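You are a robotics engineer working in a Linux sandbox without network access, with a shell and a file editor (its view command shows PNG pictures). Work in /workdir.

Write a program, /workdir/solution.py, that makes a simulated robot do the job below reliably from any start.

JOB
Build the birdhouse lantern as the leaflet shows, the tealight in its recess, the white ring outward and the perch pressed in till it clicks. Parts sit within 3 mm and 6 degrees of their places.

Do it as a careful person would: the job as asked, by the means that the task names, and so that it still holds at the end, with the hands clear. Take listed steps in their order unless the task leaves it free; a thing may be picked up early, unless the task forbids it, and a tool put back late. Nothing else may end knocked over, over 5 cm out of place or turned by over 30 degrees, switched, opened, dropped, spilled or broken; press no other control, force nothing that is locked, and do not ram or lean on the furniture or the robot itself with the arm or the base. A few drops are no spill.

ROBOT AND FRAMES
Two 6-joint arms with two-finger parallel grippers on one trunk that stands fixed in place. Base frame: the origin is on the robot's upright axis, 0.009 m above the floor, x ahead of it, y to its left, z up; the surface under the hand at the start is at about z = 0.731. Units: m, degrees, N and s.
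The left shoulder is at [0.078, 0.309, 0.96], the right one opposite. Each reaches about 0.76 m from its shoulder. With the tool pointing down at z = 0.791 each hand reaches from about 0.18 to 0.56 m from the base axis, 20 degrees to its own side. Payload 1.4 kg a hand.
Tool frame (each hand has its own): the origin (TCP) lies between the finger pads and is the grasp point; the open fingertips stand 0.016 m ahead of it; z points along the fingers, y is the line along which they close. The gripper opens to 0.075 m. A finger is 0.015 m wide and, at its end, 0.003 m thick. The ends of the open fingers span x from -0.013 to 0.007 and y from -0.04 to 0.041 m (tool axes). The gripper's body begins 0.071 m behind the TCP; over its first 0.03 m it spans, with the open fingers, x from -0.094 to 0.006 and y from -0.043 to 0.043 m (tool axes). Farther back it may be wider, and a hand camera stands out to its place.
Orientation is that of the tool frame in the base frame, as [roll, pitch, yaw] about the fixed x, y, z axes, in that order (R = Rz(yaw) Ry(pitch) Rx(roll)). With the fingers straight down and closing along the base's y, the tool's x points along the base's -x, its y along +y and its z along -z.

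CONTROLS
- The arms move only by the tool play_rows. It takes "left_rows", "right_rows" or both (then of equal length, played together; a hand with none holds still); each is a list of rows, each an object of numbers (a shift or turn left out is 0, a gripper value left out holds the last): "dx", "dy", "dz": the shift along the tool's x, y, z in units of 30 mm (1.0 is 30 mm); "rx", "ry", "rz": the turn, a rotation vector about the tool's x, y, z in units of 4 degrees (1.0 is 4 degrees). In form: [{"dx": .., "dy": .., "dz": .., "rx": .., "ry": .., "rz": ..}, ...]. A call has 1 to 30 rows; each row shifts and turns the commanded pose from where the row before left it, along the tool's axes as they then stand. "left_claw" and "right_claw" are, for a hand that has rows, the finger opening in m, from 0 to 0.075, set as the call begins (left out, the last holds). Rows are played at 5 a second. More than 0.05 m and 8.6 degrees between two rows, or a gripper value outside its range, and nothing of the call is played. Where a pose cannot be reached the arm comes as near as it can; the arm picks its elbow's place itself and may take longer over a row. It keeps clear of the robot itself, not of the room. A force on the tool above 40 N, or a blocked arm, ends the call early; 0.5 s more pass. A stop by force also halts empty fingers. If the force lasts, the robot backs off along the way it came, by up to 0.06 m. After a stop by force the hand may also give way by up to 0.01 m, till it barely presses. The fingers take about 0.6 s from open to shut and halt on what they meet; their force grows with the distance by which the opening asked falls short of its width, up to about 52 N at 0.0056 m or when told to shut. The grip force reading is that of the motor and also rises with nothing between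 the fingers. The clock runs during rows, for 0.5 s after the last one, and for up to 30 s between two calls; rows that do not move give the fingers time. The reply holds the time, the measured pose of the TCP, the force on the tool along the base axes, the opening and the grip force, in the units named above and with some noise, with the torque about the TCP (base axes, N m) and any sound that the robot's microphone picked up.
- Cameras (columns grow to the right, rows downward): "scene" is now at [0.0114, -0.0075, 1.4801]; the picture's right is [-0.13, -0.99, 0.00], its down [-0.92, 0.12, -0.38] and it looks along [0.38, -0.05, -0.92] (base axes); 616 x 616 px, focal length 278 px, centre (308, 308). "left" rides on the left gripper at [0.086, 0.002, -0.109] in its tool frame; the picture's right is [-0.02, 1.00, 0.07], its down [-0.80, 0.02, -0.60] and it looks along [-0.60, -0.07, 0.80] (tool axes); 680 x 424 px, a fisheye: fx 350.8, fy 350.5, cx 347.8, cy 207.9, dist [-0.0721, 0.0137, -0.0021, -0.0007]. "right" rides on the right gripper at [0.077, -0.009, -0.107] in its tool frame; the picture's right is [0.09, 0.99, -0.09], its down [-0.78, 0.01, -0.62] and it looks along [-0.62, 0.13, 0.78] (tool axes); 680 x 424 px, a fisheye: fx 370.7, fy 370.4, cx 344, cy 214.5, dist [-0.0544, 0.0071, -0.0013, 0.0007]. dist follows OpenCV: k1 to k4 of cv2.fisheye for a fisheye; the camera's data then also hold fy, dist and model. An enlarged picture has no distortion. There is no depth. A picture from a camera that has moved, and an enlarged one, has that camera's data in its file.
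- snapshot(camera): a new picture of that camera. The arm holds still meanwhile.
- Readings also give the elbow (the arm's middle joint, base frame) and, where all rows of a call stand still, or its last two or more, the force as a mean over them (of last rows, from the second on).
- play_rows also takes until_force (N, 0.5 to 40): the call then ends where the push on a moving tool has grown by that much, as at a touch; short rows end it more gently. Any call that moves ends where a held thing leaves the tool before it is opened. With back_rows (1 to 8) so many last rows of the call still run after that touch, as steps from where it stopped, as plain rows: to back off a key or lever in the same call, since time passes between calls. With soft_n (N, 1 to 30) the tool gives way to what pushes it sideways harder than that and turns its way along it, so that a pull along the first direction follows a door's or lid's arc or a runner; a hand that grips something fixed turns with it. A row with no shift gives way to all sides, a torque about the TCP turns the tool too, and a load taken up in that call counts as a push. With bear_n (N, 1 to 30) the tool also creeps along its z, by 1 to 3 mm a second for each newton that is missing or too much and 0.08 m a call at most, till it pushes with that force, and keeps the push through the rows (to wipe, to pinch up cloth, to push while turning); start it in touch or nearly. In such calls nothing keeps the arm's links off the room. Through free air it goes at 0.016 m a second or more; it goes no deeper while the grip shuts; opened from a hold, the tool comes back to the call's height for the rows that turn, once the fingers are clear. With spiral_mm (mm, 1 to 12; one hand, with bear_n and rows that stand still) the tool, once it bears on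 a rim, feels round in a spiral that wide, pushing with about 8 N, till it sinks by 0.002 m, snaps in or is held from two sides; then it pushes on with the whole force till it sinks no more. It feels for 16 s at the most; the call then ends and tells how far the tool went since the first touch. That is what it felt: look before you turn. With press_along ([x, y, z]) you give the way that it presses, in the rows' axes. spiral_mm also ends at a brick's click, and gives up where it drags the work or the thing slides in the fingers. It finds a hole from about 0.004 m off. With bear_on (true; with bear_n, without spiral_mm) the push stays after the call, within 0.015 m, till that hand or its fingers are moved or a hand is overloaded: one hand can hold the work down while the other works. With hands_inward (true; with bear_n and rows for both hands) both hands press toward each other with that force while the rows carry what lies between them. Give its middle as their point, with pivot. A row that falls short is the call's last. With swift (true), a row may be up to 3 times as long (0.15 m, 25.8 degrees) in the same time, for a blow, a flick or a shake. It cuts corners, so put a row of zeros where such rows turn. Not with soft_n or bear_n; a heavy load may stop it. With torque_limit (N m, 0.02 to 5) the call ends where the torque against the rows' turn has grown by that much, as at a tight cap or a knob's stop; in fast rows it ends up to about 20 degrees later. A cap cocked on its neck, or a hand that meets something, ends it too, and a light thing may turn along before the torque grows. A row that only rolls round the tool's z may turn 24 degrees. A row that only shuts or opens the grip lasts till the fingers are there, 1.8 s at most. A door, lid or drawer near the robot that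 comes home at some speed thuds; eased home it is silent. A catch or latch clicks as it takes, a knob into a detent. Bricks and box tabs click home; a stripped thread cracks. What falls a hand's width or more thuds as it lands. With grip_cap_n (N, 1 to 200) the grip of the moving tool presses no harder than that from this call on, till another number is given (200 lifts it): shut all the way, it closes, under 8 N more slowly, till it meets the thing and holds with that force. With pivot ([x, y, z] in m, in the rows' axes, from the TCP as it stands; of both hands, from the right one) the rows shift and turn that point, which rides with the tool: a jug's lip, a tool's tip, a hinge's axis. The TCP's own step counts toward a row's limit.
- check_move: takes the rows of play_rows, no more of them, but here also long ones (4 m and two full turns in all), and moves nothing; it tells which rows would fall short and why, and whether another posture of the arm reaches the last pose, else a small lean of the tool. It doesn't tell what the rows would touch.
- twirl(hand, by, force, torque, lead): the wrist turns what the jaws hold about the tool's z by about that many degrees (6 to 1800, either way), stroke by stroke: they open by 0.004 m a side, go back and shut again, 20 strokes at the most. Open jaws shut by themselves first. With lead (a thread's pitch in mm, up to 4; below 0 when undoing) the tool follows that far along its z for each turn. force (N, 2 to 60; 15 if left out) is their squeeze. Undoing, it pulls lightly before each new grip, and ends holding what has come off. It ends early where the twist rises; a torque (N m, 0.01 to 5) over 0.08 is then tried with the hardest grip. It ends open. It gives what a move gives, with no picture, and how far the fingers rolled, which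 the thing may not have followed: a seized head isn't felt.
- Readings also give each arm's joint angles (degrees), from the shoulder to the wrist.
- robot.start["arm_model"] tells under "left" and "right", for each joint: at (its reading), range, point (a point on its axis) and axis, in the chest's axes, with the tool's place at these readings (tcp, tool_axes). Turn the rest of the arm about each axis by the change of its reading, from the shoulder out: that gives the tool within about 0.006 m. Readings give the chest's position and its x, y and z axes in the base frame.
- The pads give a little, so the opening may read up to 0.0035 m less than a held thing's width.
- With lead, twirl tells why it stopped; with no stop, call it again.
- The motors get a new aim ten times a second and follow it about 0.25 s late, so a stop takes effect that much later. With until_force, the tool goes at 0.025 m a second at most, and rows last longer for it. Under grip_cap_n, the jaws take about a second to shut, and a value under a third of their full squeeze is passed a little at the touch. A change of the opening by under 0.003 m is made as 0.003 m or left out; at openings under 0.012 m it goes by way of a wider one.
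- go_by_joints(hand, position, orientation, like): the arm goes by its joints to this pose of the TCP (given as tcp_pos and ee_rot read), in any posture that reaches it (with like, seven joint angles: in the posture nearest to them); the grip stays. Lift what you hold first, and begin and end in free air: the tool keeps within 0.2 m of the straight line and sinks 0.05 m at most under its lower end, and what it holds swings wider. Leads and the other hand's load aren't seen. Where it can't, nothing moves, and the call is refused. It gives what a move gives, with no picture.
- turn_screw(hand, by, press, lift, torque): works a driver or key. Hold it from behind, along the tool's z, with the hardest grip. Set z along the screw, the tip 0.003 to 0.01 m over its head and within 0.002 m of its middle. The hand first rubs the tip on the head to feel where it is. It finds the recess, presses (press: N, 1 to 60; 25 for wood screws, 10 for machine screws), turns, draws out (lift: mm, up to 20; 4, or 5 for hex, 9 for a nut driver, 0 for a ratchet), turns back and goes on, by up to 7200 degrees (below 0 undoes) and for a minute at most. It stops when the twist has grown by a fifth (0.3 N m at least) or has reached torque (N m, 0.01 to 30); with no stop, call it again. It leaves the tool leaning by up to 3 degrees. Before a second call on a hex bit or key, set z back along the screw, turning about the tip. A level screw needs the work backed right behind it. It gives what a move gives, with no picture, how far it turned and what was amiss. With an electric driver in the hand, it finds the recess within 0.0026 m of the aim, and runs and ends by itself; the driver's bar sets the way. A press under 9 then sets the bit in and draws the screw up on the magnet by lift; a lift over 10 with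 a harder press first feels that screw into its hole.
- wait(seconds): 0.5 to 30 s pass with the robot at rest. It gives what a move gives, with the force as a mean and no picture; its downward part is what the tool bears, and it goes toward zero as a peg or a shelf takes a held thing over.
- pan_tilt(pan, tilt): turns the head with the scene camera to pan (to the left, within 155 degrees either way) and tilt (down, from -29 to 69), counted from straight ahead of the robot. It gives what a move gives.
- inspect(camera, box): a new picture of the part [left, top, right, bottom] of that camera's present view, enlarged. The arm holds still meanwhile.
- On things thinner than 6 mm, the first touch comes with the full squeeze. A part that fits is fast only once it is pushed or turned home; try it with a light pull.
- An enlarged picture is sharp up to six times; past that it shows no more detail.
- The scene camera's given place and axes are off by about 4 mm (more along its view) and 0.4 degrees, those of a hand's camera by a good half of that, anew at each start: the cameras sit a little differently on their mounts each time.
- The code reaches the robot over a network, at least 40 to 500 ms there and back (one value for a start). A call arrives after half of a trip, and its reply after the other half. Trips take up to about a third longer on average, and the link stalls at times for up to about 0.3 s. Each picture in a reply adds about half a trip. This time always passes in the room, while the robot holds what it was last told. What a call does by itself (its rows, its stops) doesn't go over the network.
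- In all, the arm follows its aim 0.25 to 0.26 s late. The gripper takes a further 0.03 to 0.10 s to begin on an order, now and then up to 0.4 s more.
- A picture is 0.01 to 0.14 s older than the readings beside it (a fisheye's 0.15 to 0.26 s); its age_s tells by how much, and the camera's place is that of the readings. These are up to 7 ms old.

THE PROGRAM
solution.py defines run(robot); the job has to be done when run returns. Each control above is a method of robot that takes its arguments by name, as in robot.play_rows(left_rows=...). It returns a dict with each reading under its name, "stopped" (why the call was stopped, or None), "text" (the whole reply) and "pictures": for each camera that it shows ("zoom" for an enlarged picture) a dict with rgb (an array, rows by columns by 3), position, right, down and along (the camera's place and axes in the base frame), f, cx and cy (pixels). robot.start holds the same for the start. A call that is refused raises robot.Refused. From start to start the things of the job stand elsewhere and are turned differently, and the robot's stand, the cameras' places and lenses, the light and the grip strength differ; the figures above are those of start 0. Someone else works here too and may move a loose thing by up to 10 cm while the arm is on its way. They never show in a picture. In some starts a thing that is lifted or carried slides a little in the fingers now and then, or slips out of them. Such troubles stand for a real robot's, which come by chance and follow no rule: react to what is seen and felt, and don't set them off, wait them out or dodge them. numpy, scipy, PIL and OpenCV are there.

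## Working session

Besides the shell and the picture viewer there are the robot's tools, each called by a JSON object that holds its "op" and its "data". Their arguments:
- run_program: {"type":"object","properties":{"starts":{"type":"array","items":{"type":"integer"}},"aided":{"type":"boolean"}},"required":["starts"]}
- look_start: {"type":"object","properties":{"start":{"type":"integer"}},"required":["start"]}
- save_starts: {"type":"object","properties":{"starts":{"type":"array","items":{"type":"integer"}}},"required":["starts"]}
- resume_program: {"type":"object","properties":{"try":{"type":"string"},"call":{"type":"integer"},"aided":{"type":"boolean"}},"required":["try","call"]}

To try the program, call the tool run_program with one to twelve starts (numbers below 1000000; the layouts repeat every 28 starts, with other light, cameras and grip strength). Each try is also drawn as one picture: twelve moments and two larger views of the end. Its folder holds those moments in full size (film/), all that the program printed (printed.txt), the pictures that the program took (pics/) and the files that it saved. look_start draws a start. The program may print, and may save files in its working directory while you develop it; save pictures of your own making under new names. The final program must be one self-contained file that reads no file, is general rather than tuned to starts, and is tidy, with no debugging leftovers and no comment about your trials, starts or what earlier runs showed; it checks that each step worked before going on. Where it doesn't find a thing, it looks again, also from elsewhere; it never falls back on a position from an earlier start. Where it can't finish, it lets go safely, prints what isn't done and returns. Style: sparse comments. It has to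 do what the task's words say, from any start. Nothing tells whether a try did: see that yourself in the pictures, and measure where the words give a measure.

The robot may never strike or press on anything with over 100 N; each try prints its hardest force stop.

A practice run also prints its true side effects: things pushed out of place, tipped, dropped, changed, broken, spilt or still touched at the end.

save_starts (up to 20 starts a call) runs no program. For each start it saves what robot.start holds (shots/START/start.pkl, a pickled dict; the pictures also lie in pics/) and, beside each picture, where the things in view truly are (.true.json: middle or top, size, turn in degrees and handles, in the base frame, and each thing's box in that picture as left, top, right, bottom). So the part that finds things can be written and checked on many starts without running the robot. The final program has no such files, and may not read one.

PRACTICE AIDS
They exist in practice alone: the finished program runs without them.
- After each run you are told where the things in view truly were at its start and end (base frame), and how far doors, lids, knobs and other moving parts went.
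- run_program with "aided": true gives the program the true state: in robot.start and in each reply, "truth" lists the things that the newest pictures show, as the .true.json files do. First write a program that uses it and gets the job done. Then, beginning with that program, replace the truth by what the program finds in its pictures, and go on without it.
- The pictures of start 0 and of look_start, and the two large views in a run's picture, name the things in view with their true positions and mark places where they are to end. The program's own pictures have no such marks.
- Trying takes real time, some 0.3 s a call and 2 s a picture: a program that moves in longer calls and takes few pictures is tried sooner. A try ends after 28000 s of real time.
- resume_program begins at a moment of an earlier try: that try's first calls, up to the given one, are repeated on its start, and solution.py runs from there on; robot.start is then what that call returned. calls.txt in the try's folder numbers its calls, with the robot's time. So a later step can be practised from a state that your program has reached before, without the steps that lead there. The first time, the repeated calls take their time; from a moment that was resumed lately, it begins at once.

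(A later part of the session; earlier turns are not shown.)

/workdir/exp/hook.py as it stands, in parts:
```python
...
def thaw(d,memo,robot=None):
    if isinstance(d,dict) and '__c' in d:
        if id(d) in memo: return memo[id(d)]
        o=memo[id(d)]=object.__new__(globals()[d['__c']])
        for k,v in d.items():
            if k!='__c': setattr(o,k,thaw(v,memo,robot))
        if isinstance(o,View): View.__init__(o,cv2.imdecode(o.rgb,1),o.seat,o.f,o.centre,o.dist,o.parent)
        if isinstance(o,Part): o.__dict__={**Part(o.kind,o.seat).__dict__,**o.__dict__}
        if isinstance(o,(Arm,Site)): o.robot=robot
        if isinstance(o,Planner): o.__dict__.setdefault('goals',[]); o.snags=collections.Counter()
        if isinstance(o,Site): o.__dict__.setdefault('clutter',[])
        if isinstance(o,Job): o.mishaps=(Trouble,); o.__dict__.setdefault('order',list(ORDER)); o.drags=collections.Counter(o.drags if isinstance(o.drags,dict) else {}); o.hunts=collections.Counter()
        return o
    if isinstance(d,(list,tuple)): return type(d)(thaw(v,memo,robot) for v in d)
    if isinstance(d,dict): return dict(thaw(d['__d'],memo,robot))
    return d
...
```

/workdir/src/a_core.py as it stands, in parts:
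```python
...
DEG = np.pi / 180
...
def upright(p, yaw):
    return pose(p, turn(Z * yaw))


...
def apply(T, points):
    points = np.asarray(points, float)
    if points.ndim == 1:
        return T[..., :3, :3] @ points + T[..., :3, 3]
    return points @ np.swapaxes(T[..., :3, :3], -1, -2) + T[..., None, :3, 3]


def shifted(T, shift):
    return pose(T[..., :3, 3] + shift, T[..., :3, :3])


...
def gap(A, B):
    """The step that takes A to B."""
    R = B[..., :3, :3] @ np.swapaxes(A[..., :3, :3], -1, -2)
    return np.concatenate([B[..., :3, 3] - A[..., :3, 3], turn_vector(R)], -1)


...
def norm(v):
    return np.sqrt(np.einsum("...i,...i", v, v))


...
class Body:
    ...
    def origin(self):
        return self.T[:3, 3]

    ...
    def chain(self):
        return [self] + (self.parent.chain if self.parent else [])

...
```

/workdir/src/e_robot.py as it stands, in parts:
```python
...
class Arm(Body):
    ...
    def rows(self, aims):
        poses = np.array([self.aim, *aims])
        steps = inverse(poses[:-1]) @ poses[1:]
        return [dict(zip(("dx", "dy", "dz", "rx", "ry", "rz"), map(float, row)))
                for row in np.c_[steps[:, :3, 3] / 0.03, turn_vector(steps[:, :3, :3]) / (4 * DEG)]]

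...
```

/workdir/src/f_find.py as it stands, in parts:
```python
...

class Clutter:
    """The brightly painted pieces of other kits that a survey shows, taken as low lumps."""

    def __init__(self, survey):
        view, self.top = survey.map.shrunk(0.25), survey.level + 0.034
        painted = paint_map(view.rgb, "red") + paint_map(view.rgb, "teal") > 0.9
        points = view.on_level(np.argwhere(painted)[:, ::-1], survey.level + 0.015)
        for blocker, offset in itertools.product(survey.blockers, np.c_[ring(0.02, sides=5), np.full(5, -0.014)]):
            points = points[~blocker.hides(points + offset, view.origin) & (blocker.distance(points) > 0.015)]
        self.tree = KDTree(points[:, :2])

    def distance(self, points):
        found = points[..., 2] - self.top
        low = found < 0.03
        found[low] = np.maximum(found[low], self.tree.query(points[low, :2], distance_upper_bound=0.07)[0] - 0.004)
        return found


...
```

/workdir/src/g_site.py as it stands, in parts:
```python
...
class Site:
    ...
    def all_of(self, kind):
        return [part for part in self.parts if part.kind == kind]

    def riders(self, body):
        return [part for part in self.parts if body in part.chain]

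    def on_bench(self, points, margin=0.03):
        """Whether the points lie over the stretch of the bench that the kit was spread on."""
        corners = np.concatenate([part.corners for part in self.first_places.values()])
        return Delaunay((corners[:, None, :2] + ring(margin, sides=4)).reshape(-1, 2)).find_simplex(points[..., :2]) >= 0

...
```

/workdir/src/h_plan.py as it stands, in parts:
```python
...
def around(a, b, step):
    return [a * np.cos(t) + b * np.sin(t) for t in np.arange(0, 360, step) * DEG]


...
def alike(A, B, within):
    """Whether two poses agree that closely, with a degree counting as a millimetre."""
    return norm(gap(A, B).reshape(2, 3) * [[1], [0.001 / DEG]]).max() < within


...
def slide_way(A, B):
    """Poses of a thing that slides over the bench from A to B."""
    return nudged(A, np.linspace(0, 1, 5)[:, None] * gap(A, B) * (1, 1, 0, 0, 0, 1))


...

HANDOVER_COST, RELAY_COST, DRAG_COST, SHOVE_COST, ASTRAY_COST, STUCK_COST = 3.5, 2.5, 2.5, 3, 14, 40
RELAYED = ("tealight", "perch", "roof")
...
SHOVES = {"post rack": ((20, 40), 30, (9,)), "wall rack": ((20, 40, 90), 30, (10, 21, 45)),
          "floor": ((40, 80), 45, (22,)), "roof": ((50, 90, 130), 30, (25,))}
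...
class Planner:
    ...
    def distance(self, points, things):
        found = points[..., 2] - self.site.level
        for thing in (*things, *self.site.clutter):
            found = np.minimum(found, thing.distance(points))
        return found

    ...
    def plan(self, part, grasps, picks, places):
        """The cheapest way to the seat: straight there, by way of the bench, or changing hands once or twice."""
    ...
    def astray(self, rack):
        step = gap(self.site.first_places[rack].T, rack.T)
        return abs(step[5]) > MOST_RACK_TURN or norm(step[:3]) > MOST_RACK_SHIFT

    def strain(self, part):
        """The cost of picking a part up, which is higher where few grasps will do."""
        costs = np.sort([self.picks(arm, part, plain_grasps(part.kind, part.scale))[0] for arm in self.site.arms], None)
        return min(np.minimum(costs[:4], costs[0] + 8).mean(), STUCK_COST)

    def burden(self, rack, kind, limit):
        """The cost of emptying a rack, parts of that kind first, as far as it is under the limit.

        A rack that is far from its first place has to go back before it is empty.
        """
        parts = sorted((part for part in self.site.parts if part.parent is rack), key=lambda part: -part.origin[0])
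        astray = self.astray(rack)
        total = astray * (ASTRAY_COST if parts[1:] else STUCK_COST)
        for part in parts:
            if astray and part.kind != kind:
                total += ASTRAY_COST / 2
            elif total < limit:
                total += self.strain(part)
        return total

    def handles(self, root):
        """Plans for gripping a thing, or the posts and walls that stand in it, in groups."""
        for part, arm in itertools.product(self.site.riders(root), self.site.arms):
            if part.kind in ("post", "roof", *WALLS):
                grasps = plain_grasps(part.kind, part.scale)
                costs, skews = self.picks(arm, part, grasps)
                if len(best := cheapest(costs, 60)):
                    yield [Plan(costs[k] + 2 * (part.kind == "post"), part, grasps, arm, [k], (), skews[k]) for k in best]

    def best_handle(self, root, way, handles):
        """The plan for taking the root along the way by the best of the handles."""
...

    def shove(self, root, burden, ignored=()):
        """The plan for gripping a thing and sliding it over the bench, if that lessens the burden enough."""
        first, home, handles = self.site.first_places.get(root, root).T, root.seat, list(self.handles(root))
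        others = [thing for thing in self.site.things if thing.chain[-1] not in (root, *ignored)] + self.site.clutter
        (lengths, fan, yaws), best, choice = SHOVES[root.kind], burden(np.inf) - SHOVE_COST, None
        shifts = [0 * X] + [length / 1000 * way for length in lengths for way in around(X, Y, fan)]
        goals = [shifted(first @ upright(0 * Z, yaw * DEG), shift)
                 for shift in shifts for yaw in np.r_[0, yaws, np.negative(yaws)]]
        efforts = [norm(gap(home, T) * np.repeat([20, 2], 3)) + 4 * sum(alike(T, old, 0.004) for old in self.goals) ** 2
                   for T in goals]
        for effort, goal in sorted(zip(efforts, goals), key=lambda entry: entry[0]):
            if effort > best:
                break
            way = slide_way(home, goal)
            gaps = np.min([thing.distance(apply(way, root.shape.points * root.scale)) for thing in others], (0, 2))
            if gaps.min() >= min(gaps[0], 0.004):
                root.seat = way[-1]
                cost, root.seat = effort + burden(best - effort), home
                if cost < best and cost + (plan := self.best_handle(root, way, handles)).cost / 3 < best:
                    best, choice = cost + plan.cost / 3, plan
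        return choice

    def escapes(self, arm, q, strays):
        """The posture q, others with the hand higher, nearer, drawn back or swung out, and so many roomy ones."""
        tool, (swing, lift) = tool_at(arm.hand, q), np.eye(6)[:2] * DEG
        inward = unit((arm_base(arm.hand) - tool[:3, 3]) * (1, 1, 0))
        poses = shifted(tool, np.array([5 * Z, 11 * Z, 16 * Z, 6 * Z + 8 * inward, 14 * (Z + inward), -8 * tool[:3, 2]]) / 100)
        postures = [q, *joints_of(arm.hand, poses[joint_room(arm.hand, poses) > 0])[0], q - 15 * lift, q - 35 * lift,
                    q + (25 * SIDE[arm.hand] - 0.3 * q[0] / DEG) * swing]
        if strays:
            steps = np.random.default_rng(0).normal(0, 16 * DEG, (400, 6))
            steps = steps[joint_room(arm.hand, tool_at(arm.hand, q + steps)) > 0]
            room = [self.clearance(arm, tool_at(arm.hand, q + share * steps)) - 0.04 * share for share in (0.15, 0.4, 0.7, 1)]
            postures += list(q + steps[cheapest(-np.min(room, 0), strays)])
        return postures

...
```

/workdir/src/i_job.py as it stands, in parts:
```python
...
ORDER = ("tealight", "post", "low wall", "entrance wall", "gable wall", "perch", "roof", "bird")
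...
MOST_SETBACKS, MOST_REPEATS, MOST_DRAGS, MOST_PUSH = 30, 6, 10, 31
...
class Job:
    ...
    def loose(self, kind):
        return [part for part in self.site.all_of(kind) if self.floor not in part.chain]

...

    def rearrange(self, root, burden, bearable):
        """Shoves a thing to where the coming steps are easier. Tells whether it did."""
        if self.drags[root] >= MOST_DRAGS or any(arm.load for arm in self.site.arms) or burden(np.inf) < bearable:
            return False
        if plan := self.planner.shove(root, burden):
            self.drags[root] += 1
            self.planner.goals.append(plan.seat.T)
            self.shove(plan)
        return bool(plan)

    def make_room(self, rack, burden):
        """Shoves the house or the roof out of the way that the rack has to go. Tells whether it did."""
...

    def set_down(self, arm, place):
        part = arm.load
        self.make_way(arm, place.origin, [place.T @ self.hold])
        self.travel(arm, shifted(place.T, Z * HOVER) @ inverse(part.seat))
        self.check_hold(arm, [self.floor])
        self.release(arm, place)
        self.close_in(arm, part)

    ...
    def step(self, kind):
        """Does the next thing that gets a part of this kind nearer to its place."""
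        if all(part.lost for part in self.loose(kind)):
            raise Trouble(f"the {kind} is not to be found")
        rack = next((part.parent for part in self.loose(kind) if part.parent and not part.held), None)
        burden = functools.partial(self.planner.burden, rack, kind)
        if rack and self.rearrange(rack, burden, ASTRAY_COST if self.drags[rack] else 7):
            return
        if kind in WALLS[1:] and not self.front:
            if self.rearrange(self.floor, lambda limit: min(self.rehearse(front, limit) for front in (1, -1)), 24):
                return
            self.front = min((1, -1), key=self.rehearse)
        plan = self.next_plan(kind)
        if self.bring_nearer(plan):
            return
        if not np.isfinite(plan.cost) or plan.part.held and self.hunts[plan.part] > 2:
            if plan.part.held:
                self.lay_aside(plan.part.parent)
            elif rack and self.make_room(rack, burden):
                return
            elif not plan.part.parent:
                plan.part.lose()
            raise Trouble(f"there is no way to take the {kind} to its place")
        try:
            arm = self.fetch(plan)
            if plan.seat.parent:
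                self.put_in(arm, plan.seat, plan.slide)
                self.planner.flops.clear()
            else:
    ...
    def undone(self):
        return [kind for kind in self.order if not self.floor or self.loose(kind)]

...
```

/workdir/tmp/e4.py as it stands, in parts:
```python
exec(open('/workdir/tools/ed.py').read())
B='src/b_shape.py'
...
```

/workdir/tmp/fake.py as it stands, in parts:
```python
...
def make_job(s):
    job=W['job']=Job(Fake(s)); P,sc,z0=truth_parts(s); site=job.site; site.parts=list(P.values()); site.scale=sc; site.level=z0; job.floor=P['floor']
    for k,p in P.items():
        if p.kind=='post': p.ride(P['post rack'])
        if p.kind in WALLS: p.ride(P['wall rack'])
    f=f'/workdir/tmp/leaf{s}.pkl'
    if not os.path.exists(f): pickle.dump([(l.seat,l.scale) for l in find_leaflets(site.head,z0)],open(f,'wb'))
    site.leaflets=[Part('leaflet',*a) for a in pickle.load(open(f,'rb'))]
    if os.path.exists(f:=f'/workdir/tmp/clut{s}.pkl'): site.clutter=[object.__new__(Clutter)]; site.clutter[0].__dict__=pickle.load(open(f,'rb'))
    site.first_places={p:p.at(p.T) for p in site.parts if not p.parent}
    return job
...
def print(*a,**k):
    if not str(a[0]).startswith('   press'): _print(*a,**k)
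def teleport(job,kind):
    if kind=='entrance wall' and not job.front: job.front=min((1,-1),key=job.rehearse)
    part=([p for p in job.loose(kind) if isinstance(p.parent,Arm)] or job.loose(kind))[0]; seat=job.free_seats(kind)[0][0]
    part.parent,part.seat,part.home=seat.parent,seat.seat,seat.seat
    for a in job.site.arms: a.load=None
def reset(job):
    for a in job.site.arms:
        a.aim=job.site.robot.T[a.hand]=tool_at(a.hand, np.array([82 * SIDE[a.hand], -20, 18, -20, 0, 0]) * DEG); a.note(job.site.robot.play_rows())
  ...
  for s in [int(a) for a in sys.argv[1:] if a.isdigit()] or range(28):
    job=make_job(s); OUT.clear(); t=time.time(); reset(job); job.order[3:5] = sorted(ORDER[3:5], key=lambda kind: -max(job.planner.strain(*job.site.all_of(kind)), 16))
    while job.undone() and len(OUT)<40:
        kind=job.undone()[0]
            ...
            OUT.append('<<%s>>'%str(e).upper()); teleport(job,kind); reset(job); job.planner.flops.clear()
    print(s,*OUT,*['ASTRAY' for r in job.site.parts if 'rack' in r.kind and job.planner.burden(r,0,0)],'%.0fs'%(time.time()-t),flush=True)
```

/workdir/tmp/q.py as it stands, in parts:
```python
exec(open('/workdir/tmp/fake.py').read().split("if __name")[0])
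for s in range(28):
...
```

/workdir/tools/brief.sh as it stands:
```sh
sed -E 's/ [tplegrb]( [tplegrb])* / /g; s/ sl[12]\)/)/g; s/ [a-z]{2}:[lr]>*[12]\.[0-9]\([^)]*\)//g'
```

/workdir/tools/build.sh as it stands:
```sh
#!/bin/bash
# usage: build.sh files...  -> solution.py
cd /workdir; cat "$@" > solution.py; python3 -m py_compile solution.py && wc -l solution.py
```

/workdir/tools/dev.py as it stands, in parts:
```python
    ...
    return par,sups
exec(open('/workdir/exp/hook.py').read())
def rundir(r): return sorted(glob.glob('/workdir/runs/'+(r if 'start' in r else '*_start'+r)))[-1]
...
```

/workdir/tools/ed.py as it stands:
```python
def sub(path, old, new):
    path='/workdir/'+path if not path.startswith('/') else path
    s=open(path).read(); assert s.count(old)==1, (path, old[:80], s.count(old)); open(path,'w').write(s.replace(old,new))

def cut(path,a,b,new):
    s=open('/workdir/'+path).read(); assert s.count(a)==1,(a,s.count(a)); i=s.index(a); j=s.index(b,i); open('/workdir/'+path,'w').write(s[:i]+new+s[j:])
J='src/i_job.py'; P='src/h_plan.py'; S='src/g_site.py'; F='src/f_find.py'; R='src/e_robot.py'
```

```bash
cd /workdir && sed -i 's/self.site.all_of(kind)), 8))/self.site.all_of(kind)), 16))/' src/i_job.py && python3 - <<'E'
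exec(open('tools/ed.py').read())
sub('tmp/fake.py',"t=time.time(); reset(job)\n","t=time.time(); reset(job); job.order[3:5] = sorted(ORDER[3:5], key=lambda kind: -max(job.planner.strain(*job.site.all_of(kind)), 16))\n")
E
(python3 tmp/fake.py 15 6 21 24 17 all > tmp/o1 2>&1 & python3 tmp/fake.py 18 10 all > tmp/o2 2>&1; wait); cat tmp/o1 tmp/o2 | bash tools/brief.sh | cut -c1-420
```

```text
15 te:r0.3(20,20) po:r0.0(10,10) po:r0.0(20,20) po:r0.1(30,30) po:r0.2(50,50) lo:r3.4(50,50 sk0/-6) SHOVE(wall by ent r2.0: -17 10 0) lo:l6.7(60,60 sk-10/-6 sl10) SHOVE(floo by low l0.0: -57 57 -22) ga:l>13.2(70,50 sk-15/6) en:r5.6(60,60 sk10/-6) ro:l0.2(30,30) ASTRAY 177s
6 te:r0.1(0,0) SHOVE(post by pos l2.4: -17 10 9) po:l0.2(40,40) po:l3.8(50,50) po:l5.0(50,50 sk5/0) po:r7.2(70,70 sk5/0) lo:r0.1(30,30) lo:r>5.3(-40,40 sl10) en:r0.0(20,20) ga:r0.1(30,30) pe:r_4.5(0,0) ro:l0.3(40,40) bi:l>6.3(30,80) 57s
21 te:r0.3(20,20) SHOVE(post by pos l5.9: -35 20 0) po:l0.2(50,50) po:l0.7(40,40) po:l4.5(60,60) po:l>>10.3(60,50) lo:r0.1(30,30) lo:r>5.4(-40,40 sl10) en:r0.1(30,30) ga:r0.1(40,40) pe:r_5.1(-10,-10) pe:l3.0(40,40) ro:l0.4(40,40) bi:l>5.6(-20,80) 60s
24 te:r0.6(30,30) SHOVE(post by pos l2.1: -20 35 -9) po:l0.1(30,30) po:l0.1(30,30) po:l>>7.7(50,40) po:l>>8.7(40,40) lo:r0.1(20,20) lo:r0.1(20,20) en:r0.6(-10,-10) ga:r3.9(60,60) pe:r_5.0(20,20) pe:r3.1(40,40) ro:l_3.1(20,20) ro:r0.6(30,30) bi:r>7.6(20,90) 74s
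17 DRAG(tea -7 28 dip48 tilt28 head-34 at [  5. -17.   7.]) te:l4.2(40,40 sl3) po:r0.0(10,10) po:r0.0(-10,-10) po:r0.0(20,20) po:r0.1(30,30) lo:r0.0(0,0) lo:r0.0(10,10) en:r0.0(10,10) ga:r0.0(10,10) pe:r_4.2(0,0) ro:l0.3(40,40) 82s
18 te:r0.2(20,20) po:r0.0(10,10) po:r0.1(30,30) po:r0.1(30,30) po:r0.2(50,50) SHOVE(wall by gab r9.0: -10 -17 -10) lo:r5.9(70,70 sk5/0 sl10) SHOVE(roof by roo l0.0: -45 78 -25) SHOVE(wall by gab r5.3: -78 45 -45) lo:l>6.0(50,50 sl10) SHOVE(wall by gab r1.6: -40 0 -10) en:l6.2(60,60 sk-15/-6) SHOVE(wall by gab r2.3: -40 0 -21) tightl-3 ro:l>6.3(-40,40) 323s
10 te:l0.5(20,20) po:l0.0(10,10) po:l0.1(30,30) po:l0.1(20,20) po:l0.1(40,40) SHOVE(wall by low r4.2: -20 0 -10) lo:r0.7(50,50) SHOVE(floo by low l0.0: -28 28 -22) ga:r3.0(70,70 sk0/6 sl10) pe:r_5.7(20,20) pe:l3.8(40,40) ro:l0.2(20,20) bi:r>>9.1(20,40) 231s
```

```bash
cd /workdir && cat > tmp/land.py <<'E'
exec(open('/workdir/tmp/fake.py').read().split("if __name")[0])
job=make_job(int(sys.argv[1])); reset(job); P=job.planner; s=job.site
while job.undone()[0]!='low wall': teleport(job,job.undone()[0])
r=s.all_of('wall rack')[0]; first=r.T; walls=[p for p in s.riders(r) if p is not r]
print([p.kind[:3] for p in walls]); rows=[]
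others=[t for t in s.things if t.chain[-1] is not r]+s.clutter
for L in (0,20,40,65,90):
  for a in range(90,300,30) if L else [0]:
    for yaw in (-45,-21,-10,0,10,21,45):
        g=shifted(first@upright(0*Z,yaw*DEG),L/1000*np.array([np.cos(a*DEG),np.sin(a*DEG),0])); way=slide_way(first,g); r.seat=first
        D=np.min([t.distance(apply(way,r.shape.points*r.scale)) for t in others],2); bl=[getattr(t,'kind','clut')[:4] for t,d in zip(others,D) if d.min()<min(D[:,0].min(),.004)]
        if 'leaf' in bl or 'clut' in bl: continue
        r.seat=g; c=[P.strain(p) for p in walls]; rows.append((sum(c),L,a,yaw,np.round(c,1).tolist(),bl))
for key,f in (('free near',lambda x:not x[5] and x[1]<=40 and abs(x[3])<30),('blocked near',lambda x:x[5] and x[1]<=40 and abs(x[3])<30),('free far',lambda x:not x[5] and (x[1]>40 or abs(x[3])>30)),('blocked far',lambda x:x[5] and (x[1]>40 or abs(x[3])>30))):
    print(key)
    for x in sorted(filter(f,rows))[:4]: print('  %.1f'%x[0],*x[1:])
E
(python3 tmp/land.py 15 > tmp/o1 2>&1 & python3 tmp/land.py 18 > tmp/o2 2>&1; wait); cat tmp/o1 tmp/o2
```

```text
['low', 'low', 'gab', 'ent']
free near
  51.8 0 0 -10 [7.2, 1.8, 40.0, 2.8] []
  52.1 20 210 -10 [6.7, 1.6, 40.0, 3.7] []
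  52.8 20 240 -10 [7.9, 1.6, 40.0, 3.3] []
  53.3 20 270 -10 [8.4, 2.3, 40.0, 2.5] []
blocked near
  41.2 40 210 -21 [20.5, 1.6, 18.0, 1.1] ['floo', 'post', 'roof']
  50.5 40 150 -10 [5.7, 2.5, 40.0, 2.4] ['roof']
  50.7 40 180 -10 [5.9, 2.3, 40.0, 2.5] ['floo', 'roof']
  50.9 40 150 0 [6.5, 1.5, 40.0, 2.9] ['roof']
free far
  64.4 65 270 45 [1.9, 12.0, 10.4, 40.0] []
blocked far
  10.4 90 150 -10 [1.7, 0.8, 6.8, 1.1] ['roof']
  12.1 90 180 45 [0.1, 2.0, 0.5, 9.5] ['floo', 'post', 'roof']
  12.7 90 180 -45 [3.3, 0.0, 9.3, 0.0] ['floo', 'post', 'roof']
  14.1 90 150 0 [1.4, 1.2, 9.8, 1.7] ['roof']
['low', 'low', 'gab', 'ent']
free near
  55.7 20 240 -10 [5.1, 40.0, 2.4, 8.3] []
  56.1 20 210 -10 [7.5, 40.0, 1.5, 7.0] []
  56.8 40 180 -10 [9.0, 40.0, 1.5, 6.2] []
  57.3 20 180 0 [5.0, 40.0, 4.7, 7.6] []
blocked near
  55.2 40 240 -10 [4.5, 40.0, 2.1, 8.6] ['floo']
  55.6 40 210 0 [3.7, 40.0, 3.6, 8.4] ['floo']
  55.6 40 210 -10 [8.0, 40.0, 0.8, 6.9] ['floo']
  58.0 40 240 0 [3.1, 40.0, 5.6, 9.3] ['floo']
free far
  57.8 40 240 45 [40.0, 3.9, 13.4, 0.5] []
  88.6 20 240 -45 [7.7, 40.0, 0.9, 40.0] []
  90.2 20 270 -45 [8.9, 40.0, 1.4, 40.0] []
  92.9 0 0 -45 [12.2, 40.0, 0.7, 40.0] []
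blocked far
  13.7 90 150 -45 [0.1, 7.7, 0.0, 5.9] ['roof']
  15.2 90 180 45 [11.3, 0.6, 3.2, 0.0] ['floo', 'roof']
  17.9 90 150 45 [13.5, 1.2, 3.1, 0.1] ['roof']
  21.4 90 180 -45 [0.2, 14.4, 0.0, 6.8] ['floo', 'roof']
```

```bash
cd /workdir && python3 - <<'E'
exec(open('tools/ed.py').read())
cut(J,'    def rearrange(self, root, burden, bearable):','    def set_down(','''    def rearrange(self, root, burden, bearable, movable=frozenset()):
        """Shoves a thing to where the coming steps are easier, or first a movable one out of its way. Tells whether it did."""
        if self.drags[root] >= MOST_DRAGS or any(arm.load for arm in self.site.arms) or burden(np.inf) < bearable:
            return False
        if not (plan := self.planner.shove(root, burden, movable)):
            return False
        way = slide_way(root.T, plan.seat.T)
        if blockers := self.planner.in_way(root, way):
            thing, points = blockers.pop(), apply(way, root.shape.points * root.scale)
            return (self.rearrange(thing, lambda _: STUCK_COST * (thing.distance(points).min() < 0.018), 1)
                    or self.rearrange(root, burden, bearable, movable - {thing}))
        self.drags[root] += 1
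        self.planner.goals.append(plan.seat.T)
        self.shove(plan)
        return True

''')
sub(J,'''        if rack and self.rearrange(rack, burden, ASTRAY_COST if self.drags[rack] else 7):''','''        if rack and self.rearrange(rack, burden, 18 if self.drags[rack] else 8, {self.floor, *self.loose("roof")}):''')
sub(J,'''            elif rack and self.make_room(rack, burden):
                return
''','')
cut(P,'    def burden(self, rack, kind, limit):','    def handles(','''    def burden(self, rack, kind, limit):
        """The cost of emptying a rack, parts of that kind first, as far as it is under the limit.

        A rack that is far from its first place should go back while there is still a part to grip it by.
        """
        parts = sorted((part for part in self.site.parts if part.parent is rack), key=lambda part: -part.origin[0])
        total = self.astray(rack) * ASTRAY_COST * (1 if parts[1:] else 3)
        for part in parts:
            if total < limit:
                total += self.strain(part) * (1 if part.kind == kind else 0.7)
        return total

''')
sub(P,'3.5, 2.5, 2.5, 3, 14, 40','3.5, 2.5, 2.5, 3, 8, 40')
cut(P,'    def shove(self, root, burden, ignored=()):','    def escapes(','''    def in_way(self, root, way):
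        """The things that the root would meet if it slid along the way."""
        others = [thing for thing in self.site.things if root not in thing.chain] + self.site.clutter
        gaps = np.min([thing.distance(apply(way, root.shape.points * root.scale)) for thing in others], 2)
        return {others[k].chain[-1] for k in np.flatnonzero(gaps.min(1) < min(gaps[:, 0].min(), 0.004))}

    def shove(self, root, burden, movable):
        """The plan for gripping a thing and sliding it over the bench, if that lessens the burden enough."""
        first, home, handles = self.site.first_places.get(root, root).T, root.seat, list(self.handles(root))
        (lengths, fan, yaws), best, choice = SHOVES[root.kind], burden(np.inf) - SHOVE_COST, None
        shifts = [0 * X] + [length / 1000 * way for length in lengths for way in around(X, Y, fan)]
        goals = [shifted(first @ upright(0 * Z, yaw * DEG), shift)
                 for shift in shifts for yaw in np.r_[0, yaws, np.negative(yaws)]]
        efforts = [norm(gap(home, T) * np.repeat([20, 2], 3)) + 4 * sum(alike(T, old, 0.004) for old in self.goals) ** 2
                   for T in goals]
        for effort, goal in sorted(zip(efforts, goals), key=lambda entry: entry[0]):
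            way = slide_way(home, goal)
            if effort < best and (blockers := self.in_way(root, way)) <= movable:
                effort += sum(SHOVE_COST + len(self.site.riders(thing)) for thing in blockers)
                with self.site.without(blockers):
                    root.seat = way[-1]
                    cost, root.seat = effort + burden(best - effort), home
                    if cost < best and cost + (plan := self.best_handle(root, way, handles)).cost / 3 < best:
                        best, choice = cost + plan.cost / 3, plan
        return choice

''')
sub(S,'''    def on_bench(self''','''    @contextlib.contextmanager
    def without(self, roots):
        """Leaves these things out of account for a while."""
        parts, self.parts = self.parts, [part for part in self.parts if part.chain[-1] not in roots]
        try:
            yield
        finally:
            self.parts = parts

    def on_bench(self''')
sub(F,'''class Clutter:
    """The brightly painted pieces of other kits that a survey shows, taken as low lumps."""

    def __init__(self, survey):
''','''class Clutter(Body):
    """The brightly painted pieces of other kits that a survey shows, taken as low lumps."""

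    def __init__(self, survey):
        super().__init__(np.eye(4))
''')
sub('tmp/fake.py',"site.clutter[0].__dict__=pickle.load(open(f,'rb'))","site.clutter[0].__dict__=pickle.load(open(f,'rb'))|{'parent':None}")
sub('exp/hook.py',"if isinstance(o,Site): o.__dict__","if isinstance(o,Clutter): o.parent=None\n        if isinstance(o,Site): o.__dict__")
sub('tmp/fake.py',"job.planner.burden(r,0,0)","job.planner.astray(r)")
E
grep -n "class Body" -A28 src/a_core.py
(python3 tmp/fake.py 15 6 21 24 all pos low ent gab > tmp/o1 2>&1 & python3 tmp/fake.py 18 10 all low ent gab > tmp/o2 2>&1; wait); cat tmp/o1 tmp/o2 | cut -c1-420
```

```text
103:class Body:
104-    """Something with a pose. It may ride on another body."""
105-
106-    def __init__(self, seat, parent=None):
107-        self.seat, self.parent = seat, parent
108-
109-    @property
110-    def T(self):
111-        return self.parent.T @ self.seat if self.parent else self.seat
112-
113-    @property
114-    def origin(self):
115-        return self.T[:3, 3]
116-
117-    @property
118-    def chain(self):
119-        return [self] + (self.parent.chain if self.parent else [])
120-
121-    def put(self, T):
122-        self.seat = inverse(self.parent.T) @ T if self.parent else T
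123-
124-    def ride(self, parent):
125-        T, self.parent = self.T, parent
126-        self.put(T)
127-
128-    def doubt(self, sigmas, frame=None):
129-        """The covariance of a step of this body, from spreads (mm, degrees) along a frame's axes."""
130-        frame = self.T if frame is None else frame
131-        M = np.kron(np.eye(2), frame[:3, :3])
15 po:r0.0(10,10) po:r0.0(20,20) po:r0.1(30,30) po:r0.2(50,50) SHOVE(roof by roo l0.0: -113 65 0) SHOVE(wall by ent r5.4: -78 45 -10) lo:l1.7(50,50 sl10) lo:l0.3(50,50) ga:l>10.3(50,60 sk-10/6) SHOVE(wall by ent r4.1: 0 -20 -10) en:r2.7(60,60) 247s
6 SHOVE(roof by roo l0.0: -43 25 0) SHOVE(post by pos l2.3: -35 20 0) po:l0.2(40,40) po:r2.2(60,60) po:r3.0(60,60) po:l3.2(50,50) lo:r0.1(30,30) lo:r>5.3(-40,40 sl10) en:r0.0(20,20) ga:r0.1(30,30) 66s
21 SHOVE(post by pos l5.9: -35 20 0) po:l0.2(50,50) po:l0.7(40,40) po:l4.5(60,60) po:l>>10.3(60,50) lo:r0.1(30,30) lo:r>5.4(-40,40 sl10) en:r0.1(30,30) ga:r0.1(40,40) 49s
24 SHOVE(post by pos l2.1: -20 35 -9) po:l0.1(30,30) po:l0.1(30,30) po:l>>7.7(50,40) po:l>>8.7(40,40) lo:r0.1(20,20) lo:r0.1(20,20) en:r0.6(-10,-10) ga:r3.9(60,60) 58s
18 SHOVE(roof by roo l0.0: -45 78 -25) SHOVE(wall by gab r8.9: -78 45 -45) lo:r0.3(50,50) lo:l>6.0(50,50 sl10) en:l2.8(40,40) SHOVE(wall by gab r3.2: 0 0 -21) ga:r3.5(60,60 sk5/0) 218s
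10 SHOVE(wall by low r4.2: -20 0 -10) lo:r0.7(50,50) lo:r1.1(50,50) SHOVE(floo by low l0.0: -28 28 -22) en:r2.7(60,60 sk-5/6) ga:r3.0(70,70 sk0/6 sl10) 245s
```

```bash
cd /workdir && tools/build.sh src/*.py exp/hook.py
```

```text
2824 solution.py
```

{"op": "run_program", "data": {"starts": [239,242,230,213,245,248,211]}}

```text
start 239: the program ran to its end; ended at 1843 s after 700 calls; force stops 0; side effects: bh roof on the floor; picture: runs/063_start239/film.png
truly, at the start (base frame, m): birdhouse floor middle [0.501, -0.071, 0.752], turned -117.0 degrees; corner post middle [0.49, -0.222, 0.797], turned 46.0 degrees; corner post middle [0.534, -0.276, 0.797], turned -141.0 degrees; corner post middle [0.441, -0.263, 0.797], turned 39.0 degrees; corner post middle [0.485, -0.317, 0.797], turned 129.0 degrees; entrance wall middle [0.678, 0.018, 0.815], turned -121.0 degrees; low wall middle [0.681, 0.154, 0.792], turned 59.0 degrees; low wall middle [0.622, 0.051, 0.792], turned 59.0 degrees; gable wall middle [0.739, 0.119, 0.815], turned -121.0 degrees; roof middle [0.553, 0.17, 0.784], turned 60.0 degrees; wooden bird middle [0.324, -0.065, 0.77], turned -152.0 degrees; battery tealight middle [0.579, -0.169, 0.763], turned -142.0 degrees; perch middle [0.377, -0.203, 0.751], turned -118.0 degrees; bead handle middle [0.27, -0.578, 0.763], turned -25.0 degrees; bead handle middle [0.369, -0.513, 0.763], turned -27.0 degrees; napkin holder middle [0.156, -0.411, 0.758], turned -129.0 degrees
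truly, at the end (base frame, m): birdhouse floor middle [0.505, -0.074, 0.752], turned -118.0 degrees; corner post middle [0.49, -0.006, 0.797], turned 65.0 degrees; corner post middle [0.52, -0.141, 0.797], turned -115.0 degrees; corner post middle [0.569, -0.047, 0.797], turned -30.0 degrees; corner post middle [0.441, -0.1, 0.797], turned 150.0 degrees; entrance wall middle [0.465, -0.054, 0.826], turned -118.0 degrees; low wall middle [0.529, -0.027, 0.803], turned -27.0 degrees; low wall middle [0.48, -0.121, 0.803], turned -27.0 degrees; gable wall middle [0.543, -0.093, 0.826], turned 62.0 degrees; roof middle [-0.282, 0.57, 0.038], turned 13.0 degrees; wooden bird middle [0.324, -0.065, 0.77], turned -152.0 degrees; battery tealight middle [0.505, -0.074, 0.775], turned -87.0 degrees; perch middle [0.448, -0.045, 0.803], turned -118.0 degrees; napkin holder middle [0.156, -0.411, 0.758], turned -129.0 degrees; bead handle middle [0.27, -0.578, 0.763], turned -25.0 degrees; bead handle middle [0.369, -0.513, 0.763], turned -27.0 degrees

start 242: the program ran to its end; ended at 1255 s after 762 calls; force stops 0; side effects: none; picture: runs/063_start242/film.png
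truly, at the start (base frame, m): birdhouse floor middle [0.523, -0.062, 0.741], turned 152.0 degrees; corner post middle [0.419, -0.338, 0.785], turned 57.0 degrees; corner post middle [0.367, -0.294, 0.785], turned 148.0 degrees; corner post middle [0.459, -0.291, 0.785], turned 137.0 degrees; corner post middle [0.407, -0.247, 0.785], turned -32.0 degrees; entrance wall middle [0.698, 0.16, 0.802], turned 64.0 degrees; low wall middle [0.707, 0.027, 0.779], turned -116.0 degrees; low wall middle [0.758, 0.131, 0.779], turned -116.0 degrees; gable wall middle [0.647, 0.056, 0.802], turned 64.0 degrees; roof middle [0.548, 0.181, 0.772], turned 52.0 degrees; wooden bird middle [0.35, 0.027, 0.758], turned -25.0 degrees; battery tealight middle [0.308, -0.167, 0.752], turned -88.0 degrees; perch middle [0.386, -0.068, 0.74], turned -100.0 degrees; post rack middle [0.447, -0.253, 0.741], turned 49.0 degrees; bead handle middle [0.344, -0.444, 0.751], turned -30.0 degrees; warp roller middle [0.655, 0.399, 0.748], turned -54.0 degrees
truly, at the end (base frame, m): birdhouse floor middle [0.565, -0.103, 0.741], turned 132.0 degrees; corner post middle [0.562, -0.036, 0.785], turned 40.0 degrees; corner post middle [0.499, -0.095, 0.785], turned 135.0 degrees; corner post middle [0.569, -0.171, 0.785], turned -138.0 degrees; corner post middle [0.632, -0.112, 0.785], turned -46.0 degrees; entrance wall middle [0.534, -0.133, 0.813], turned -48.0 degrees; low wall middle [0.53, -0.065, 0.791], turned -137.0 degrees; gable wall middle [0.597, -0.075, 0.813], turned -47.0 degrees; roof middle [0.567, -0.103, 0.861], turned 133.0 degrees; wooden bird middle [0.357, -0.016, 0.739], turned -69.0 degrees; battery tealight middle [0.565, -0.103, 0.763], turned -96.0 degrees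; perch middle [0.52, -0.146, 0.791], turned -48.0 degrees; napkin holder middle [0.131, -0.411, 0.747], turned -128.0 degrees; bead handle middle [0.309, -0.549, 0.751], turned -46.0 degrees; bead handle middle [0.344, -0.444, 0.751], turned -30.0 degrees; leaflet middle [0.328, -0.818, 0.861], turned -127.0 degrees

start 230: the program ran to its end; ended at 945 s after 357 calls; force stops 1, the hardest at 42 N; side effects: none; picture: runs/063_start230/film.png
truly, at the start (base frame, m): birdhouse floor middle [0.472, -0.078, 0.754], turned 40.0 degrees; corner post middle [0.675, 0.105, 0.795], turned 56.0 degrees; corner post middle [0.728, 0.069, 0.795], turned -41.0 degrees; corner post middle [0.642, 0.057, 0.795], turned -26.0 degrees; corner post middle [0.695, 0.021, 0.795], turned 146.0 degrees; entrance wall middle [0.453, -0.283, 0.811], turned -124.0 degrees; low wall middle [0.401, -0.249, 0.79], turned 56.0 degrees; low wall middle [0.341, -0.34, 0.79], turned 56.0 degrees; gable wall middle [0.393, -0.374, 0.811], turned -124.0 degrees; roof middle [0.527, 0.122, 0.783], turned -108.0 degrees; wooden bird middle [0.372, 0.029, 0.769], turned -3.0 degrees; battery tealight middle [0.342, -0.129, 0.764], turned 137.0 degrees; perch middle [0.298, -0.08, 0.753], turned -129.0 degrees; wall rack middle [0.399, -0.313, 0.755], turned -124.0 degrees; warp roller middle [0.609, 0.323, 0.762], turned -39.0 degrees; leaflet middle [0.601, -0.375, 0.886], turned -129.0 degrees
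truly, at the end (base frame, m): birdhouse floor middle [0.471, -0.078, 0.754], turned 40.0 degrees; corner post middle [0.482, -0.015, 0.795], turned 40.0 degrees; corner post middle [0.535, -0.077, 0.795], turned -50.0 degrees; corner post middle [0.461, -0.141, 0.795], turned -138.0 degrees; corner post middle [0.597, 0.125, 0.771], turned -97.0 degrees; entrance wall middle [0.453, -0.283, 0.811], turned -124.0 degrees; low wall middle [0.401, -0.249, 0.79], turned 56.0 degrees; low wall middle [0.341, -0.34, 0.79], turned 56.0 degrees; gable wall middle [0.393, -0.374, 0.811], turned -124.0 degrees; roof middle [0.498, 0.148, 0.783], turned -119.0 degrees; wooden bird middle [0.372, 0.029, 0.769], turned -3.0 degrees; battery tealight middle [0.471, -0.077, 0.775], turned -52.0 degrees; perch middle [0.298, -0.08, 0.753], turned -129.0 degrees; napkin holder middle [0.059, -0.422, 0.76], turned -133.0 degrees; bead handle middle [0.227, -0.549, 0.764], turned -55.0 degrees; bead handle middle [0.191, -0.641, 0.764], turned -66.0 degrees

start 213: the program ran to its end; ended at 733 s after 628 calls; force stops 0; side effects: none; picture: runs/063_start213/film.png
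truly, at the start (base frame, m): birdhouse floor middle [0.374, -0.148, 0.741], turned -178.0 degrees; corner post middle [0.329, 0.142, 0.783], turned 68.0 degrees; corner post middle [0.39, 0.118, 0.783], turned -107.0 degrees; corner post middle [0.307, 0.087, 0.783], turned 165.0 degrees; corner post middle [0.368, 0.062, 0.783], turned 61.0 degrees; entrance wall middle [0.464, -0.442, 0.8], turned -110.0 degrees; low wall middle [0.442, -0.315, 0.778], turned 70.0 degrees; low wall middle [0.404, -0.42, 0.778], turned 70.0 degrees; gable wall middle [0.502, -0.337, 0.8], turned -110.0 degrees; roof middle [0.54, 0.065, 0.771], turned -68.0 degrees; wooden bird middle [0.215, -0.395, 0.757], turned 22.0 degrees; battery tealight middle [0.695, 0.127, 0.752], turned 35.0 degrees; perch middle [0.329, -0.332, 0.74], turned -71.0 degrees; warp roller middle [0.38, 0.323, 0.748], turned -5.0 degrees; bead cup middle [0.414, 0.498, 0.744], turned -105.0 degrees; warp roller middle [0.459, 0.307, 0.748], turned 4.0 degrees
truly, at the end (base frame, m): birdhouse floor middle [0.376, -0.141, 0.741], turned -178.0 degrees; corner post middle [0.425, -0.097, 0.783], turned 3.0 degrees; corner post middle [0.427, -0.181, 0.783], turned -88.0 degrees; corner post middle [0.325, -0.1, 0.783], turned 91.0 degrees; corner post middle [0.328, -0.184, 0.783], turned -178.0 degrees; entrance wall middle [0.377, -0.183, 0.811], turned 2.0 degrees; low wall middle [0.327, -0.142, 0.789], turned 92.0 degrees; low wall middle [0.427, -0.139, 0.789], turned -88.0 degrees; gable wall middle [0.374, -0.099, 0.811], turned -178.0 degrees; roof middle [0.376, -0.141, 0.857], turned -178.0 degrees; wooden bird middle [0.371, -0.142, 0.907], turned 2.0 degrees; perch middle [0.378, -0.201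, 0.789], turned 2.0 degrees; napkin holder middle [0.228, -0.613, 0.747], turned -99.0 degrees; bead cup middle [0.414, 0.498, 0.744], turned -105.0 degrees

start 245: the program ran to its end; ended at 1025 s after 902 calls; force stops 0; side effects: none; picture: runs/063_start245/film.png
truly, at the start (base frame, m): birdhouse floor middle [0.519, -0.077, 0.741], turned -134.0 degrees; corner post middle [0.716, 0.142, 0.781], turned 146.0 degrees; corner post middle [0.77, 0.108, 0.781], turned -33.0 degrees; corner post middle [0.685, 0.094, 0.781], turned 57.0 degrees; corner post middle [0.738, 0.059, 0.781], turned 141.0 degrees; entrance wall middle [0.42, -0.344, 0.797], turned -124.0 degrees; low wall middle [0.429, -0.221, 0.776], turned 56.0 degrees; low wall middle [0.369, -0.31, 0.776], turned 56.0 degrees; gable wall middle [0.48, -0.255, 0.797], turned -124.0 degrees; roof middle [0.498, 0.142, 0.769], turned 151.0 degrees; wooden bird middle [0.39, -0.011, 0.757], turned 56.0 degrees; battery tealight middle [0.35, -0.08, 0.751], turned -62.0 degrees; perch middle [0.308, -0.233, 0.74], turned -83.0 degrees; wall rack middle [0.426, -0.283, 0.742], turned -124.0 degrees; napkin holder middle [0.162, -0.456, 0.747], turned -123.0 degrees; warp roller middle [0.569, 0.397, 0.748], turned 8.0 degrees
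truly, at the end (base frame, m): birdhouse floor middle [0.523, -0.081, 0.741], turned -134.0 degrees; corner post middle [0.461, -0.088, 0.781], turned 134.0 degrees; corner post middle [0.528, -0.019, 0.781], turned 47.0 degrees; entrance wall middle [0.495, -0.053, 0.808], turned -134.0 degrees; low wall middle [0.489, -0.116, 0.787], turned -44.0 degrees; low wall middle [0.556, -0.047, 0.787], turned 136.0 degrees; gable wall middle [0.553, -0.109, 0.808], turned -134.0 degrees; roof middle [0.525, -0.083, 0.852], turned 46.0 degrees; wooden bird middle [0.528, -0.08, 0.901], turned -135.0 degrees; battery tealight middle [0.524, -0.081, 0.762], turned -14.0 degrees; perch middle [0.482, -0.041, 0.787], turned -134.0 degrees; napkin holder middle [0.162, -0.456, 0.747], turned -123.0 degrees; bead handle middle [0.304, -0.664, 0.751], turned -43.0 degrees; bead handle middle [0.403, -0.55, 0.751], turned -39.0 degrees

start 248: the program ran to its end; ended at 1113 s after 835 calls; force stops 0; side effects: none; picture: runs/063_start248/film.png
truly, at the start (base frame, m): birdhouse floor middle [0.455, -0.071, 0.756], turned -46.0 degrees; corner post middle [0.619, 0.136, 0.797], turned 83.0 degrees; corner post middle [0.682, 0.128, 0.797], turned 173.0 degrees; corner post middle [0.611, 0.078, 0.797], turned -179.0 degrees; corner post middle [0.675, 0.071, 0.797], turned 166.0 degrees; entrance wall middle [0.445, -0.378, 0.813], turned -112.0 degrees; low wall middle [0.43, -0.254, 0.792], turned 68.0 degrees; low wall middle [0.389, -0.355, 0.792], turned 68.0 degrees; gable wall middle [0.486, -0.277, 0.813], turned -112.0 degrees; roof middle [0.476, 0.136, 0.785], turned -117.0 degrees; wooden bird middle [0.32, -0.061, 0.772], turned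 -152.0 degrees; battery tealight middle [0.601, -0.135, 0.766], turned 148.0 degrees; perch middle [0.368, -0.181, 0.755], turned -94.0 degrees; wall rack middle [0.439, -0.317, 0.757], turned -112.0 degrees; warp roller middle [0.581, 0.384, 0.764], turned -23.0 degrees; bead cup middle [0.637, 0.516, 0.758], turned -64.0 degrees
truly, at the end (base frame, m): birdhouse floor middle [0.459, -0.071, 0.756], turned -46.0 degrees; corner post middle [0.455, -0.007, 0.797], turned 41.0 degrees; corner post middle [0.396, -0.064, 0.797], turned 136.0 degrees; corner post middle [0.463, -0.134, 0.797], turned -137.0 degrees; entrance wall middle [0.43, -0.099, 0.824], turned -46.0 degrees; low wall middle [0.426, -0.035, 0.802], turned 44.0 degrees; low wall middle [0.493, -0.106, 0.802], turned 44.0 degrees; gable wall middle [0.488, -0.042, 0.824], turned 134.0 degrees; roof middle [0.46, -0.07, 0.869], turned 134.0 degrees; wooden bird middle [0.457, -0.066, 0.917], turned -47.0 degrees; battery tealight middle [0.458, -0.071, 0.777], turned 117.0 degrees; perch middle [0.417, -0.111, 0.802], turned -46.0 degrees; napkin holder middle [0.15, -0.483, 0.762], turned -126.0 degrees; bead handle middle [0.272, -0.673, 0.766], turned -32.0 degrees; bead handle middle [0.381, -0.526, 0.766], turned -80.0 degrees

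start 211: the program ran to its end; ended at 2323 s after 831 calls; force stops 0; side effects: bh roof on the floor; picture: runs/063_start211/film.png
truly, at the start (base frame, m): birdhouse floor middle [0.501, -0.071, 0.752], turned -117.0 degrees; corner post middle [0.49, -0.222, 0.797], turned 46.0 degrees; corner post middle [0.534, -0.276, 0.797], turned -141.0 degrees; corner post middle [0.441, -0.263, 0.797], turned 39.0 degrees; corner post middle [0.485, -0.317, 0.797], turned 129.0 degrees; entrance wall middle [0.678, 0.018, 0.815], turned -121.0 degrees; low wall middle [0.681, 0.154, 0.792], turned 59.0 degrees; low wall middle [0.622, 0.051, 0.792], turned 59.0 degrees; gable wall middle [0.739, 0.119, 0.815], turned -121.0 degrees; roof middle [0.553, 0.17, 0.784], turned 60.0 degrees; wooden bird middle [0.324, -0.065, 0.77], turned -152.0 degrees; battery tealight middle [0.579, -0.169, 0.763], turned -142.0 degrees; perch middle [0.377, -0.203, 0.751], turned -118.0 degrees; post rack middle [0.447, -0.303, 0.752], turned -141.0 degrees; napkin holder middle [0.156, -0.411, 0.758], turned -129.0 degrees; wall rack middle [0.681, 0.085, 0.754], turned -121.0 degrees
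truly, at the end (base frame, m): birdhouse floor middle [0.513, -0.079, 0.752], turned -115.0 degrees; corner post middle [0.495, -0.013, 0.797], turned 68.0 degrees; corner post middle [0.531, -0.146, 0.797], turned -113.0 degrees; corner post middle [0.575, -0.05, 0.797], turned -26.0 degrees; corner post middle [0.45, -0.109, 0.797], turned 153.0 degrees; entrance wall middle [0.472, -0.061, 0.826], turned -115.0 degrees; low wall middle [0.49, -0.127, 0.803], turned -25.0 degrees; low wall middle [0.535, -0.031, 0.803], turned -24.0 degrees; gable wall middle [0.553, -0.097, 0.826], turned 65.0 degrees; roof middle [-0.19, 0.735, 0.038], turned 24.0 degrees; wooden bird middle [0.324, -0.065, 0.77], turned -152.0 degrees; perch middle [0.455, -0.053, 0.803], turned -115.0 degrees; napkin holder middle [0.156, -0.411, 0.758], turned -129.0 degrees; bead handle middle [0.27, -0.578, 0.763], turned -25.0 degrees; bead handle middle [0.369, -0.513, 0.763], turned -27.0 degrees; leaflet middle [0.297, -0.816, 0.884], turned -120.0 degrees
```

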